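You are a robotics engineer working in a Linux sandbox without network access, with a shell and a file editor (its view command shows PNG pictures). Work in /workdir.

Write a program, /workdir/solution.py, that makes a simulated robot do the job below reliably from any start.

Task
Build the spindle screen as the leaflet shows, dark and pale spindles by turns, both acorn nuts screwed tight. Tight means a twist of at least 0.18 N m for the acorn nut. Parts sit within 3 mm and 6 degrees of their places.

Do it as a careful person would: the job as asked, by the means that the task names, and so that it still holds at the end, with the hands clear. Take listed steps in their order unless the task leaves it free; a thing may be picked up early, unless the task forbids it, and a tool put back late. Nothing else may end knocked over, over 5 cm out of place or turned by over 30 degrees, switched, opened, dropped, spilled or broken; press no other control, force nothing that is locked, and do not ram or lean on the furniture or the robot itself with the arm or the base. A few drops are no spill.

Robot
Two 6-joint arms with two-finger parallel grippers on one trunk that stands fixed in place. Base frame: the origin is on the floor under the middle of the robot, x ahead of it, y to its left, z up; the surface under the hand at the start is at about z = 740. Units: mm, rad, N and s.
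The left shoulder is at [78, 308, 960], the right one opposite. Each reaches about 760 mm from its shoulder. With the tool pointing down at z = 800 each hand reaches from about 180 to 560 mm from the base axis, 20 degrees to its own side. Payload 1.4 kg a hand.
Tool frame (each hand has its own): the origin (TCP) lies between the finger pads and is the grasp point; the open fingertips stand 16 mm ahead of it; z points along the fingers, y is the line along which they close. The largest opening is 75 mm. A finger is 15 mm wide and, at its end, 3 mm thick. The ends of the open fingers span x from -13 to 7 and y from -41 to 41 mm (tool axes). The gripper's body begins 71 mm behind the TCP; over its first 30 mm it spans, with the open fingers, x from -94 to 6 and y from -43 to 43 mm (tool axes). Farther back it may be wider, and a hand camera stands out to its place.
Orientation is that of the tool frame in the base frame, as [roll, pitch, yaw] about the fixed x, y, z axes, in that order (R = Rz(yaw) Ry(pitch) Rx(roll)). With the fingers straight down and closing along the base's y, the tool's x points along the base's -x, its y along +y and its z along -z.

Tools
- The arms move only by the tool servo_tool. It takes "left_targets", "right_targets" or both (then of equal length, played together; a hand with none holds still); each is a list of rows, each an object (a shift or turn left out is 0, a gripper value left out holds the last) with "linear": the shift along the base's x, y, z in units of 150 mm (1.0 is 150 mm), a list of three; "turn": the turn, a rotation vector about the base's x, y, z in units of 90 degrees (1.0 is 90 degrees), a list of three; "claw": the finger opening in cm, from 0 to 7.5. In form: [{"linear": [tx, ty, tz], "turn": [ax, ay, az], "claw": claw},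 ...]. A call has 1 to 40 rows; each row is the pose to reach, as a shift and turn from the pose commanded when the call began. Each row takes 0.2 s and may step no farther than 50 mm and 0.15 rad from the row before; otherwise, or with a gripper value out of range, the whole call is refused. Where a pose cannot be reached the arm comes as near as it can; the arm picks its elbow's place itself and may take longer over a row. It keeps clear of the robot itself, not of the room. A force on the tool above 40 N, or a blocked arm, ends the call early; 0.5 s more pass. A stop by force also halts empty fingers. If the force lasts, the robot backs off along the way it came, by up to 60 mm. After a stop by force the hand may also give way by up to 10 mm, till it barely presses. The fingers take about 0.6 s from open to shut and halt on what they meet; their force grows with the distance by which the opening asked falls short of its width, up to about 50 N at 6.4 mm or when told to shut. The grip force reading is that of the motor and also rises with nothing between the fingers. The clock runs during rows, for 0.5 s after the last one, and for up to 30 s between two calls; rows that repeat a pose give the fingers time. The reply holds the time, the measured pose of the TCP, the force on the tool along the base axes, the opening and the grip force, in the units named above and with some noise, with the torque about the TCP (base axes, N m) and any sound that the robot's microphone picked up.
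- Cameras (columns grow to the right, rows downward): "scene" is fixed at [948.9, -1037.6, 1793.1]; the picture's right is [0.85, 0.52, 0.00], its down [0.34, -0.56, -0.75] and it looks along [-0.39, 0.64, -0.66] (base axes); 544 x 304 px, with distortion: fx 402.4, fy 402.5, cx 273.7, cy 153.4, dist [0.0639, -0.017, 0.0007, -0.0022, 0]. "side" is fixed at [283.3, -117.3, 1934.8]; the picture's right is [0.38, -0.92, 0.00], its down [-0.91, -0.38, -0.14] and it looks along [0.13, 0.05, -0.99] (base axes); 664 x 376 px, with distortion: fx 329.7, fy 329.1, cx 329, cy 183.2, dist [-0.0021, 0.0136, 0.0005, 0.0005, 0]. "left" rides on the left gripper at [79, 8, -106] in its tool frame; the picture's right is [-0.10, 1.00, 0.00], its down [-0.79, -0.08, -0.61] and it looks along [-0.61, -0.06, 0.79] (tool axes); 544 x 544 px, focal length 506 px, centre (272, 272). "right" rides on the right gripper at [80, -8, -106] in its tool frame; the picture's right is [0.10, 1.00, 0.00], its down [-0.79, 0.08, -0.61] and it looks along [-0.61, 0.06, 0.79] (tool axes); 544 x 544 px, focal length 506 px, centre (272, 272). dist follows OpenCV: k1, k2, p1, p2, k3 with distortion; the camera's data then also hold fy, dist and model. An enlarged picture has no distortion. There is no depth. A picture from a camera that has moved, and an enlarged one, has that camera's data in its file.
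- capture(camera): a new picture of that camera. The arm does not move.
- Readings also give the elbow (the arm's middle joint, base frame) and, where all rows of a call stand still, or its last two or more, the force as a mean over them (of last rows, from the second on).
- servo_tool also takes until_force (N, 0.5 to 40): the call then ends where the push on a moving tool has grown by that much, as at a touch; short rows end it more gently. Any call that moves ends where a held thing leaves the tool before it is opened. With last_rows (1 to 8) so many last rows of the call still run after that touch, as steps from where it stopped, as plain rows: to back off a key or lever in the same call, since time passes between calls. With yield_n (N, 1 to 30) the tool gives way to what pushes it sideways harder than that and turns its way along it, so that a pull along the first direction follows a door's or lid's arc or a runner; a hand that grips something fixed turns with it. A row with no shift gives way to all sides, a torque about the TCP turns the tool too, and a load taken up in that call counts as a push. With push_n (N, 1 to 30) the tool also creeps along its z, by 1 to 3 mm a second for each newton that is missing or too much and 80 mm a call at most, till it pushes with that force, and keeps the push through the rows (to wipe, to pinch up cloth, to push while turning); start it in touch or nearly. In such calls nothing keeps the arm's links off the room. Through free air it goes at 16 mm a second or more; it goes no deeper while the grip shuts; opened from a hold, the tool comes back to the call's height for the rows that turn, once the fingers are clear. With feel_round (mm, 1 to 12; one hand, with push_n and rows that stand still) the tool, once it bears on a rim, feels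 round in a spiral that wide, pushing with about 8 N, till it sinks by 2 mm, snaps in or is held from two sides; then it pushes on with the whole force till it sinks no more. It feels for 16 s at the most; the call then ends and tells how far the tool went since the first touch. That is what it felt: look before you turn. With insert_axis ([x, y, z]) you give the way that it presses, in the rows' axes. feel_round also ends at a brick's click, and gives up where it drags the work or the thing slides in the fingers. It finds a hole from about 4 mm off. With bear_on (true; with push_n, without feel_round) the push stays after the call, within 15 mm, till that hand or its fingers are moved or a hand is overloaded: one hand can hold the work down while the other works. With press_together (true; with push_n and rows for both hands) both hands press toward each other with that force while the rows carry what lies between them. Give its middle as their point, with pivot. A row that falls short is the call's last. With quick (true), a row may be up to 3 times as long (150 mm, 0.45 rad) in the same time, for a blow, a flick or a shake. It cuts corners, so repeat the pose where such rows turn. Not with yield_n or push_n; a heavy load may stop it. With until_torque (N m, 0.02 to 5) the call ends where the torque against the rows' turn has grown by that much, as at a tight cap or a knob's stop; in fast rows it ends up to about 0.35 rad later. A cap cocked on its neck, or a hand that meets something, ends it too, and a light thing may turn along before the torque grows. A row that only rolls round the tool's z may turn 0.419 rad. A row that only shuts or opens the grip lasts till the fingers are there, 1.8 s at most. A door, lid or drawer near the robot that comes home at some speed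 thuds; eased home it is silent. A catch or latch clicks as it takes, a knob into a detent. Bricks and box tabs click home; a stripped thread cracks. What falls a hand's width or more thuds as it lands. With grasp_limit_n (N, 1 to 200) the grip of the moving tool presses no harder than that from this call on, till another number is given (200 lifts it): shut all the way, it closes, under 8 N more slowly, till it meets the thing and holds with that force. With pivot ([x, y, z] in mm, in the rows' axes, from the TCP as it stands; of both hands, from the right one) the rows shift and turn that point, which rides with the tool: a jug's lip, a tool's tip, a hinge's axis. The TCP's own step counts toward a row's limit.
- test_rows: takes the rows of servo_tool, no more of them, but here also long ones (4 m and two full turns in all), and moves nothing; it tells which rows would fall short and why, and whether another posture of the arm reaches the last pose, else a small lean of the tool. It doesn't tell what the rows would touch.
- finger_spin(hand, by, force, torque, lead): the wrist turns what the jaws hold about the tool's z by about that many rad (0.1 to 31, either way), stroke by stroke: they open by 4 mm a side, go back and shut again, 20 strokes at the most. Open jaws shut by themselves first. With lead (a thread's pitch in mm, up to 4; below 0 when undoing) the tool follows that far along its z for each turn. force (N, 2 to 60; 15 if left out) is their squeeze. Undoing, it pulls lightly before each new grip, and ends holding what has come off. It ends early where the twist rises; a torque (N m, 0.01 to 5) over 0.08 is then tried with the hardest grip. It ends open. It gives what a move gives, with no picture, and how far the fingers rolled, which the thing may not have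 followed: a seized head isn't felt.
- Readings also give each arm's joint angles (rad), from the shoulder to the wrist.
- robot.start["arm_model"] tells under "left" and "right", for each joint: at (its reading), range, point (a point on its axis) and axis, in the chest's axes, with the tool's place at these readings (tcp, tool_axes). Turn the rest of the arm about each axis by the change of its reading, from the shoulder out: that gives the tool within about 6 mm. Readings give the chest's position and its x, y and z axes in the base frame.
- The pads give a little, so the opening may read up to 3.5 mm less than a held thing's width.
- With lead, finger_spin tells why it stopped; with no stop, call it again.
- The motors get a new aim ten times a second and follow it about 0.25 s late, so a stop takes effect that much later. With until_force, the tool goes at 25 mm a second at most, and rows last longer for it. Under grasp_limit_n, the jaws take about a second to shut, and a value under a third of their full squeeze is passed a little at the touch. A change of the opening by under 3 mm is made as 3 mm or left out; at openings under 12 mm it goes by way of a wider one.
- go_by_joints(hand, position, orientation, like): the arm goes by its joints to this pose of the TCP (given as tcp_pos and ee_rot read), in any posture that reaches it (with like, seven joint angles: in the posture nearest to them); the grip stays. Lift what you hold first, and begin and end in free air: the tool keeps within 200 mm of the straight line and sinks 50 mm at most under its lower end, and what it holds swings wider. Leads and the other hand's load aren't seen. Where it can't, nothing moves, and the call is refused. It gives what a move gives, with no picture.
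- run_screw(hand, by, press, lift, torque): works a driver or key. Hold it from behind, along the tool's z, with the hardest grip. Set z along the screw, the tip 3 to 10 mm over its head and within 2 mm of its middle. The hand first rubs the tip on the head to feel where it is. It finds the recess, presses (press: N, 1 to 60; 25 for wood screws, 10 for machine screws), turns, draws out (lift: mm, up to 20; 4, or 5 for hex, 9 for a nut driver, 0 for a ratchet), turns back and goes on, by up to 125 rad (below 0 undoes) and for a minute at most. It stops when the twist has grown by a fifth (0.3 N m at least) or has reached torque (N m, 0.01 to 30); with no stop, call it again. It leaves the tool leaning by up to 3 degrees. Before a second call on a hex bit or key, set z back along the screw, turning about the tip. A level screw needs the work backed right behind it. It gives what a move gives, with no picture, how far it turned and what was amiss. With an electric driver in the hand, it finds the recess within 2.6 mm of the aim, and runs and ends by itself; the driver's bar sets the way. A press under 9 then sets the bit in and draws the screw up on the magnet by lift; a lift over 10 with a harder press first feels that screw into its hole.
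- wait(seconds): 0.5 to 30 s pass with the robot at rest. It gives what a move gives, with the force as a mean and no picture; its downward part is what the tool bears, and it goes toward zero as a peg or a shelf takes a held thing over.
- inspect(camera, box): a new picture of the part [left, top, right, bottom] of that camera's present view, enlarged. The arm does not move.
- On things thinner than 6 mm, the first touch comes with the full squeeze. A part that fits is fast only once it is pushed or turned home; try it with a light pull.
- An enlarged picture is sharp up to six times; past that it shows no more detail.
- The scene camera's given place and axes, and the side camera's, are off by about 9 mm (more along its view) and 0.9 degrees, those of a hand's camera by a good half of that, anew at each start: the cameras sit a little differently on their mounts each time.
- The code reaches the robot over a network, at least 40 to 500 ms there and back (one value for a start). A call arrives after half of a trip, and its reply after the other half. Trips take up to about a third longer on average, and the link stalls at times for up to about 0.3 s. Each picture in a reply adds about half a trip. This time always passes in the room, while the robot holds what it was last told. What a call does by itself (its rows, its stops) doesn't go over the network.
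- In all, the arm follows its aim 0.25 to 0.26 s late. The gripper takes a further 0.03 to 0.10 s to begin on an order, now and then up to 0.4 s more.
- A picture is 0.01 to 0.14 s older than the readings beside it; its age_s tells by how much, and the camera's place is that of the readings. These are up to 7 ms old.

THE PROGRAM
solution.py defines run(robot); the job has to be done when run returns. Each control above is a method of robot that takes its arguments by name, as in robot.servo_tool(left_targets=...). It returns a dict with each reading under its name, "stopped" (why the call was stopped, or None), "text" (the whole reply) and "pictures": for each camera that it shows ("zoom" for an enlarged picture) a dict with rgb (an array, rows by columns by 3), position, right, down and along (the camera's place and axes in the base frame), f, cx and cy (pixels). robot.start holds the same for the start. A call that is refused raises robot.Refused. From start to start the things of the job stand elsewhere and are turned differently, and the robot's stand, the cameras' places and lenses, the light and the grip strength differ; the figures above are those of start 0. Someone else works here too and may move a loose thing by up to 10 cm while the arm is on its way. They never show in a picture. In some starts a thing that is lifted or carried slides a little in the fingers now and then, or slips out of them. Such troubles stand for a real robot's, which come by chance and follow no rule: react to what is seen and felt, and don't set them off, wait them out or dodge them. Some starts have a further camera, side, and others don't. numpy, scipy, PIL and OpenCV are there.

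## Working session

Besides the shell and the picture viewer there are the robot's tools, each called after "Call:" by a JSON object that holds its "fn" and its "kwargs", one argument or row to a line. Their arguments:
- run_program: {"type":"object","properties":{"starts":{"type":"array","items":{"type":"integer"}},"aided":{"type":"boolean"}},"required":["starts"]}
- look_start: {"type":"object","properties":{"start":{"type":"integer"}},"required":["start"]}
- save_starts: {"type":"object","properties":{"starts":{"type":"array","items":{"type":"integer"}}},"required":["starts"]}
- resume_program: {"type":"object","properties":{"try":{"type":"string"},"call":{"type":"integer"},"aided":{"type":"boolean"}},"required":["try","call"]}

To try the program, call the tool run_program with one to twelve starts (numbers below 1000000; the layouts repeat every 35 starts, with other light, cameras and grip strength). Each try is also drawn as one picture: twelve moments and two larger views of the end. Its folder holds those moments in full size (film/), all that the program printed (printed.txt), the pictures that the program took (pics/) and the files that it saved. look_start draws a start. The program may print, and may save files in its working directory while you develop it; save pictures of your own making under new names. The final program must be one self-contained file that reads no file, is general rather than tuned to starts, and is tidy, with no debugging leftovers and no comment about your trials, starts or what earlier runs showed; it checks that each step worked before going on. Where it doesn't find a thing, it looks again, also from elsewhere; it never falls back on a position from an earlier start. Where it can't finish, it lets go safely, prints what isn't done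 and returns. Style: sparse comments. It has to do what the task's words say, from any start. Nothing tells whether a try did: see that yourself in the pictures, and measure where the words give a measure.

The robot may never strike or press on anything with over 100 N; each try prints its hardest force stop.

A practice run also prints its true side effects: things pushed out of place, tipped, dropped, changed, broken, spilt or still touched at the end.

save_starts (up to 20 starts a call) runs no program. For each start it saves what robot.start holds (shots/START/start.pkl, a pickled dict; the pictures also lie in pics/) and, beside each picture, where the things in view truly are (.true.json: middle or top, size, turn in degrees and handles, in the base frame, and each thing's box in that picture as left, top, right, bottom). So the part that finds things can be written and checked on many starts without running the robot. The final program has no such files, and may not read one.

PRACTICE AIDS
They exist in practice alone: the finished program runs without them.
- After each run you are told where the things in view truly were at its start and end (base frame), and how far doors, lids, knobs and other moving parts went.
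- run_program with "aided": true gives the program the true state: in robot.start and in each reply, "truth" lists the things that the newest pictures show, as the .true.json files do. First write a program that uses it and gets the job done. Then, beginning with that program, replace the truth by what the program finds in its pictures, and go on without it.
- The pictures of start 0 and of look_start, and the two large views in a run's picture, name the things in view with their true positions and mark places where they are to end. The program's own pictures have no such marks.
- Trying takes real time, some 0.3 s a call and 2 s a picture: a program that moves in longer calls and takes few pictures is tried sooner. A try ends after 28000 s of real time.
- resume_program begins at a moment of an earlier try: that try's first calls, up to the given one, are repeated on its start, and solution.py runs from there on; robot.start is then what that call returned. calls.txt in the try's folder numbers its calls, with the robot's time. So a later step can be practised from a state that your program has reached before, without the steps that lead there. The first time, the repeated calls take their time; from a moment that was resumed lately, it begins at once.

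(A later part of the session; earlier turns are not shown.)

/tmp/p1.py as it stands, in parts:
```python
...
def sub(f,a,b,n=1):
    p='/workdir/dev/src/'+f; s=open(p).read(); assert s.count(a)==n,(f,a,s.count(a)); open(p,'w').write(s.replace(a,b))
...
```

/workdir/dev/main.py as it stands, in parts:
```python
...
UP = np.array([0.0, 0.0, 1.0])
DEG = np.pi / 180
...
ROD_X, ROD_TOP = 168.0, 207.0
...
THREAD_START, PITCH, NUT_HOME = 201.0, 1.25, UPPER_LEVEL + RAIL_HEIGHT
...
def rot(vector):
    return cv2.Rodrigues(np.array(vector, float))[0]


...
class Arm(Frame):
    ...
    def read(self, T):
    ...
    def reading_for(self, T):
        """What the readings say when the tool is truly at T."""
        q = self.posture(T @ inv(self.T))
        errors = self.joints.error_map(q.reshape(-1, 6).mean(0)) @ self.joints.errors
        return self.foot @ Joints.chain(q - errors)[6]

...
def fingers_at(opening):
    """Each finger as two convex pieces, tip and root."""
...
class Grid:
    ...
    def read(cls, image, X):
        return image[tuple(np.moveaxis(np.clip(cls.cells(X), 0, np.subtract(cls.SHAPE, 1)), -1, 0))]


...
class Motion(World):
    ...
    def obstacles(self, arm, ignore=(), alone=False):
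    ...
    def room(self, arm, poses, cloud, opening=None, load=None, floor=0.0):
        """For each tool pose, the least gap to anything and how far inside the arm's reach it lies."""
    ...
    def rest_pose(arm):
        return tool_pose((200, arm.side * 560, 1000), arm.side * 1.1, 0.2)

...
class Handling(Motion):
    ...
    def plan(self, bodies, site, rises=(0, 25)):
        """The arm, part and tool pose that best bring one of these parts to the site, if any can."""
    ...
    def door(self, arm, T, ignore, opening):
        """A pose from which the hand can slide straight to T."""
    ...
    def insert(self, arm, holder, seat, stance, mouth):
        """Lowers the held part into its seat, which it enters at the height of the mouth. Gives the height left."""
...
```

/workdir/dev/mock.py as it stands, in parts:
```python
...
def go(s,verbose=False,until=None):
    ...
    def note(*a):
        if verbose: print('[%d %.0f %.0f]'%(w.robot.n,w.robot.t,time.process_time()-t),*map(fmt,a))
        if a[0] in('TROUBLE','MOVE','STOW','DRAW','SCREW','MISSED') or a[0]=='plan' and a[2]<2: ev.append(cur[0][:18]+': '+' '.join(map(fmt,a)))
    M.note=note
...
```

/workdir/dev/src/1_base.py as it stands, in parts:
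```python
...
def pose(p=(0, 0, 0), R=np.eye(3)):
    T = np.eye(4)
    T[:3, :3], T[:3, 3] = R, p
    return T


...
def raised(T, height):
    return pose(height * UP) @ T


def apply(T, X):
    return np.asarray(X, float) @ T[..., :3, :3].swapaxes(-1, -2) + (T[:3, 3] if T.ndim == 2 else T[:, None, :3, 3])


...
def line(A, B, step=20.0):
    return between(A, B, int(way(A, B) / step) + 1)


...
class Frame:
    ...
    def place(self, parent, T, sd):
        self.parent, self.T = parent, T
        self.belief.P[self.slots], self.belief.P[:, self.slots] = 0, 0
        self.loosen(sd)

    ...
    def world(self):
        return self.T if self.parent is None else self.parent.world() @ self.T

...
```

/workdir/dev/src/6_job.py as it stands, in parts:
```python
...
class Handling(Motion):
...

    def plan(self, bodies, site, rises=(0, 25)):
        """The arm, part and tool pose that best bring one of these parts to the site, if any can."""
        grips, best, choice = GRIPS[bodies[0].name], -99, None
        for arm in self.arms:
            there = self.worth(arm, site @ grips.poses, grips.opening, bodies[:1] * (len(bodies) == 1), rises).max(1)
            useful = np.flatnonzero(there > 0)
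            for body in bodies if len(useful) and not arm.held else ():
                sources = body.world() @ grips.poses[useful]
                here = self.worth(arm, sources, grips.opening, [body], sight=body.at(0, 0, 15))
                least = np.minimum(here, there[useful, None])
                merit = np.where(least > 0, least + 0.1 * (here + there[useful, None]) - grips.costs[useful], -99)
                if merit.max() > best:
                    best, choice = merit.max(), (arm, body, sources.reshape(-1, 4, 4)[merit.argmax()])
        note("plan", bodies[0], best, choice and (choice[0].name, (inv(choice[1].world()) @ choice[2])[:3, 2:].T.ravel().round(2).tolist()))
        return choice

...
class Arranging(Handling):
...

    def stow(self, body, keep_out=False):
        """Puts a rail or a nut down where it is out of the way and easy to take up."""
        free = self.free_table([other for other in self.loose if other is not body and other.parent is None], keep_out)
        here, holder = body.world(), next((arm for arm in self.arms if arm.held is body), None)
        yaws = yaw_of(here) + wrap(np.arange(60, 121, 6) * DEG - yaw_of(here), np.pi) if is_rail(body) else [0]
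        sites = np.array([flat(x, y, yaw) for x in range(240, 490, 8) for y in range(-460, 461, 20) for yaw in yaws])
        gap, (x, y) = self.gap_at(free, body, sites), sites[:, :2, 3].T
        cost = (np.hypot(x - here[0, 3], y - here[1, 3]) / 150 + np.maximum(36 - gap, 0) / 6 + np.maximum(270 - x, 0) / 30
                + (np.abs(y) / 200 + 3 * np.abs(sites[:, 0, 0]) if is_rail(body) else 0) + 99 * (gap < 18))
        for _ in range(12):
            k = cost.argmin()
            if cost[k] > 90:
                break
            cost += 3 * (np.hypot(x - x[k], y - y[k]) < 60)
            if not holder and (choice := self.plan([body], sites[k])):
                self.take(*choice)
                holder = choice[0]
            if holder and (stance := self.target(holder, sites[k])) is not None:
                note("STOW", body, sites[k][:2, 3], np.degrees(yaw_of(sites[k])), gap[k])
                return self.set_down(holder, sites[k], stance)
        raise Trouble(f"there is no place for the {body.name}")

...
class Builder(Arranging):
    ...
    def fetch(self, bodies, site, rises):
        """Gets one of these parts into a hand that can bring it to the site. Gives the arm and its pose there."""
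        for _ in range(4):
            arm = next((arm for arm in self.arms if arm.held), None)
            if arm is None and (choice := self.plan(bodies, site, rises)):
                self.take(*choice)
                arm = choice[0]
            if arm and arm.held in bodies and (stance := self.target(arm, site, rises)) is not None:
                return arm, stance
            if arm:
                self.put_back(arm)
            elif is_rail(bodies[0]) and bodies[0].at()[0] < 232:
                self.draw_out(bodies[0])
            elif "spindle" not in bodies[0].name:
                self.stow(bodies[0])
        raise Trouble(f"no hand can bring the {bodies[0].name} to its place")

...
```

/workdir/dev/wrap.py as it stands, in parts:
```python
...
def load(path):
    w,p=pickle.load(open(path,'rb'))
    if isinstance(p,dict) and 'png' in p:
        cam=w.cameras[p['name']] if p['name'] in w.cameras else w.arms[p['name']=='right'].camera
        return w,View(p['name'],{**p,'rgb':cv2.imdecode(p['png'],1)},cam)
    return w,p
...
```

```bash
cd /workdir; cat > /tmp/a.py <<'E'
import sys; sys.path.insert(0,'/workdir/dev')
from wrap import *
w,n=pickle.load(open('/workdir/runs/023_start1091/ck_19.pkl','rb')); w.dead_ends=[]
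R=w.arms[1]; R.read(R.reading_for(w.rest_pose(R)))
nut=w.nuts[0]; site=w.plinth.world()@pose((ROD_X,0,THREAD_START))
w.failures=0
arm,b,st=w.plan([nut],site)
T=w.door(arm,st,[nut],43); arm.opening=43; arm.fingers=fingers_at(43); cl=w.obstacles(arm)
print(w.room(arm,[T],cl), 'cam',apply(T,arm.mount[:3,3]).round())
for k in range(8):
    aside = pose(rot(k * 45 * DEG * UP) @ (40, 0, 10)) @ T
    p=line(T, aside, 12) + line(aside, raised(aside, 100), 12)
    print(k,*[x.round() for x in w.room(arm,p,cl)])
E
python /tmp/a.py
```

```text
[0 0s] plan nut 7.22 ('left', [-0.48, -0.13, -0.87, -0.0, 0.0, 21.0])
(array([5.4]), array([30.95])) cam [ 176. -160.  912.]
0 [  5.  -5. -14. -20. -29. -35. -32. -21. -18. -16. -10.  -3.   6.] [ 25.  19.  13.   7.   7.   5.   4.   3.   1.  -1. -12. -24. -28.]
1 [  5.  -2.  -8. -15. -21. -25. -24. -17. -21. -17. -11.  -3.   6.] [33. 34. 36. 37. 36. 35. 34. 32. 30. 28. 25. 23. 20.]
2 [ 1. -0.  1.  3. -1. -1. -1. -0. -0. -0.  3. 11. 19.] [39. 47. 55. 63. 62. 61. 60. 58. 56. 53. 51. 48. 45.]
3 [ -1.  -4. -12. -18. -19. -18. -28. -27. -19. -13.  -2.   9.  20.] [41. 50. 60. 69. 68. 67. 66. 64. 62. 59. 57. 54. 51.]
4 [ -2. -11. -17. -20. -31. -26. -30. -30. -24. -13.  -2.   9.  20.] [36. 41. 46. 51. 50. 49. 47. 46. 44. 41. 39. 36. 33.]
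5 [ -1.  -5. -12. -20. -20. -20. -30. -27. -19. -13.  -2.   9.  20.] [29. 26. 24. 21. 20. 19. 17. 16. 14. 12.  9.  7.  4.]
6 [ 3.  2.  2.  0. -3. -3. -4. -4. -5. -3.  3. 11. 19.] [ 22.  14.   5.  -4.  -4.  -6.  -7.  -8. -10. -12. -15. -17. -20.]
7 [ 3.  2.  4.  4. -1. -3. -2.  2.  8. 16. 13. 17. 24.] [ 21.  11.   1.  -9. -10. -11. -12. -14. -15. -17. -20. -22. -25.]
```

```bash
cd /workdir; grep -h "plan " runs/02[23]_*/log.txt | awk '{k=$4; v=($4=="nut")?$5:$6; if (v<5) print k,v}' | sort | uniq -c | sort -k2,2 -k3,3n | awk '{printf "%s:%s(x%s) ",$2,$3,$1}'; cat > /tmp/p5.py <<'E'
exec(open('/tmp/p1.py').read().split("sub('1_base.py'")[0])
sub('6_job.py','''    def plan(self, bodies, site, rises=(0, 25)):''','''    def plan(self, bodies, site, rises=(0, 25), enough=0.0):''')
sub('6_job.py','''merit = np.where(least > 0, least''','''merit = np.where(least > enough, least''')
sub('6_job.py','''    def stow(self, body, keep_out=False):''','''    def stow(self, body, keep_out=False, toward=None):''')
sub('6_job.py','''        cost = (np.hypot(x - here[0, 3], y - here[1, 3]) / 150 +''','''        wish = here[:2, 3] if toward is None else (here[:2, 3] + toward[:2, 3]) / 2
        cost = (np.hypot(x - wish[0], y - wish[1]) / 150 +''')
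sub('6_job.py','''        for _ in range(4):
            arm = next((arm for arm in self.arms if arm.held), None)
            if arm is None and (choice := self.plan(bodies, site, rises)):
''','''        loose = "spindle" not in bodies[0].name
        for attempt in range(4):
            # Where the only grip is a cramped one, the part is first moved to a freer place.
            enough = 2.0 if loose and attempt == 0 and self.failures < 3 else 0.0
            arm = next((arm for arm in self.arms if arm.held), None)
            if arm is None and (choice := self.plan(bodies, site, rises, enough)):
''')
sub('6_job.py','''            elif "spindle" not in bodies[0].name:
                self.stow(bodies[0])''','''            elif loose:
                self.stow(bodies[0], toward=site)''')
E
python /tmp/p5.py; sh dev/build.sh; sed -i "s/'DRAW','SCREW','MISSED')/'DRAW','NO WAY','STOPPED','MISSED')/" dev/mock.py; (python dev/mock.py 6 17 4 9 11 16 15 26 19 1 24 33 10 32 0 2 3 5 > /tmp/mk1.txt 2>&1 &); python dev/mock.py 7 8 12 13 14 18 20 21 22 23 25 27 28 29 30 31 34 > /tmp/mk2.txt 2>&1; sleep 30; cat /tmp/mk1.txt /tmp/mk2.txt | grep -vE "MOVE|bringing the plint: STOW|^$" | cut -c1-130
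```

```text
inlaid:-99(x3) nut:3.28(x1) nut:3.58(x1) nut:3.91(x1) nut:4.51(x1) pierced:-99(x1) pierced:-0.10(x1) pierced:2.54(x1) start 6 ok calls 554 pics 152 t 1349 cpu 21
start 17 ok calls 604 pics 165 t 1492 cpu 24
     the inlaid rail: plan inlaid rail -99 None
     the inlaid rail: DRAW right 9 7.6
     the first nut: plan nut -99 None
     the first nut: plan nut -0.0 ('right', [-0.17, 0.0, -0.98, 0.0, 0.0, 21.0])
     the first nut: STOW nut [ 280. -140.] 0.0 45.0
start 4 ok calls 575 pics 157 t 1427 cpu 21
start 9 ok calls 568 pics 157 t 1383 cpu 19
start 11 ok calls 591 pics 165 t 1424 cpu 20
     the inlaid rail: plan inlaid rail -99 None
     the inlaid rail: DRAW left 18 -5.1
start 16 ok calls 658 pics 178 t 1613 cpu 28
     the pierced rail: plan pierced rail -99 None
     the pierced rail: STOW nut [312. 360.] 0.0 36.6
     the pierced rail: DRAW left 10 7.2
start 15 ok calls 625 pics 170 t 1506 cpu 23
start 26 ok calls 571 pics 160 t 1376 cpu 18
     the inlaid rail: plan inlaid rail -99 None
     the inlaid rail: STOW nut [ 328. -160.] 0.0 36.0
     the inlaid rail: DRAW left 16 2.7
start 19 ok calls 597 pics 165 t 1443 cpu 20
     the inlaid rail: plan inlaid rail -99 None
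     the inlaid rail: STOW nut [ 272. -240.] 0.0 45.6
     the inlaid rail: DRAW left 14 6.8
start 1 ok calls 638 pics 175 t 1536 cpu 24
start 24 ok calls 624 pics 170 t 1516 cpu 25
start 33 ok calls 637 pics 175 t 1521 cpu 22
start 10 ok calls 604 pics 167 t 1448 cpu 21
start 32 ok calls 595 pics 162 t 1441 cpu 25
start 0 ok calls 621 pics 172 t 1480 cpu 20
start 2 ok calls 580 pics 162 t 1405 cpu 17
start 3 ok calls 585 pics 162 t 1439 cpu 20
start 7 ok calls 584 pics 162 t 1416 cpu 23
start 8 ok calls 599 pics 167 t 1427 cpu 22
start 12 ok calls 567 pics 157 t 1390 cpu 22
start 13 ok calls 576 pics 162 t 1372 cpu 19
start 14 ok calls 578 pics 162 t 1381 cpu 19
start 18 ok calls 577 pics 162 t 1387 cpu 18
start 20 ok calls 586 pics 162 t 1424 cpu 20
start 21 ok calls 585 pics 162 t 1413 cpu 19
start 22 ok calls 601 pics 167 t 1435 cpu 19
start 23 ok calls 605 pics 167 t 1463 cpu 21
start 25 ok calls 606 pics 167 t 1458 cpu 21
start 27 ok calls 589 pics 162 t 1439 cpu 22
start 28 ok calls 599 pics 167 t 1419 cpu 19
start 29 ok calls 601 pics 167 t 1443 cpu 19
start 30 ok calls 602 pics 167 t 1451 cpu 21
start 31 ok calls 602 pics 167 t 1436 cpu 20
start 34 ok calls 598 pics 167 t 1427 cpu 19
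```

```bash
cd /workdir; ls; cat dev/build.sh; wc -l dev/src/*.py dev/main.py; cat solution.py; df -h . | tail -1
```

```text
dev
pics
runs
shots
solution.py
start0
tools_mont.py
#!/bin/sh
cat /workdir/dev/src/*.py > /workdir/dev/main.py
   419 dev/src/1_base.py
   173 dev/src/2_arm.py
   312 dev/src/3_vision.py
   154 dev/src/4_world.py
   278 dev/src/5_motion.py
   799 dev/src/6_job.py
  2135 dev/main.py
  4270 total
import sys; sys.path.insert(0,'/workdir/dev')
from wrap import *
import main as M
def run(robot,resume=None,skip=0):
    w=begin(robot,resume=resume)
    def job():
        for k,(name,step) in enumerate(w.steps()):
            if k<skip: continue
            note('=====',k,name)
            try: w.persist(step)
            except Trouble as e: note('GAVE UP',name,e); print('GAVE UP',name,e); w.give_up(); return
            checkpoint(w,'%02d'%(k+1))
        print('DONE')
    guarded(job)
/dev/vda        252G   36G   46G  44% /
```

```bash
cd /workdir; sh dev/build.sh; python -c "import ast;ast.parse(open('dev/main.py').read())"; du -sh runs/* | sort -h | tail -30; pgrep -af mock
```

```text
103M	runs/006_start3
189M	runs/020_start26
189M	runs/022_start1066
220M	runs/020_start16
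233M	runs/020_start0
235M	runs/020_start15
245M	runs/020_start33
276M	runs/020_start11
333M	runs/021_start0
1.2G	runs/022_start1061
1.2G	runs/023_start1091
1.4G	runs/022_start1059
1.4G	runs/022_start1067
1.4G	runs/022_start1069
1.4G	runs/022_start1076
1.4G	runs/022_start1082
1.4G	runs/023_start1087
1.4G	runs/023_start1088
1.4G	runs/023_start1090
1.4G	runs/023_start1093
1.5G	runs/022_start1051
1.5G	runs/022_start1060
1.5G	runs/022_start1074
1.5G	runs/023_start1085
1.5G	runs/023_start1092
1.5G	runs/023_start1100
1.5G	runs/023_start1101
1.5G	runs/023_start1118
1.6G	runs/023_start1089
3.8G	runs/023_start1096
```

```bash
cd /workdir; rm -f runs/022_*/ov/*.pkl; for s in 1087 1088 1090 1093 1085 1092 1100 1101 1118; do rm -f runs/023_start$s/ov/*.pkl; done; df -h . | tail -1
```

```text
/dev/vda        252G   15G   67G  19% /
```

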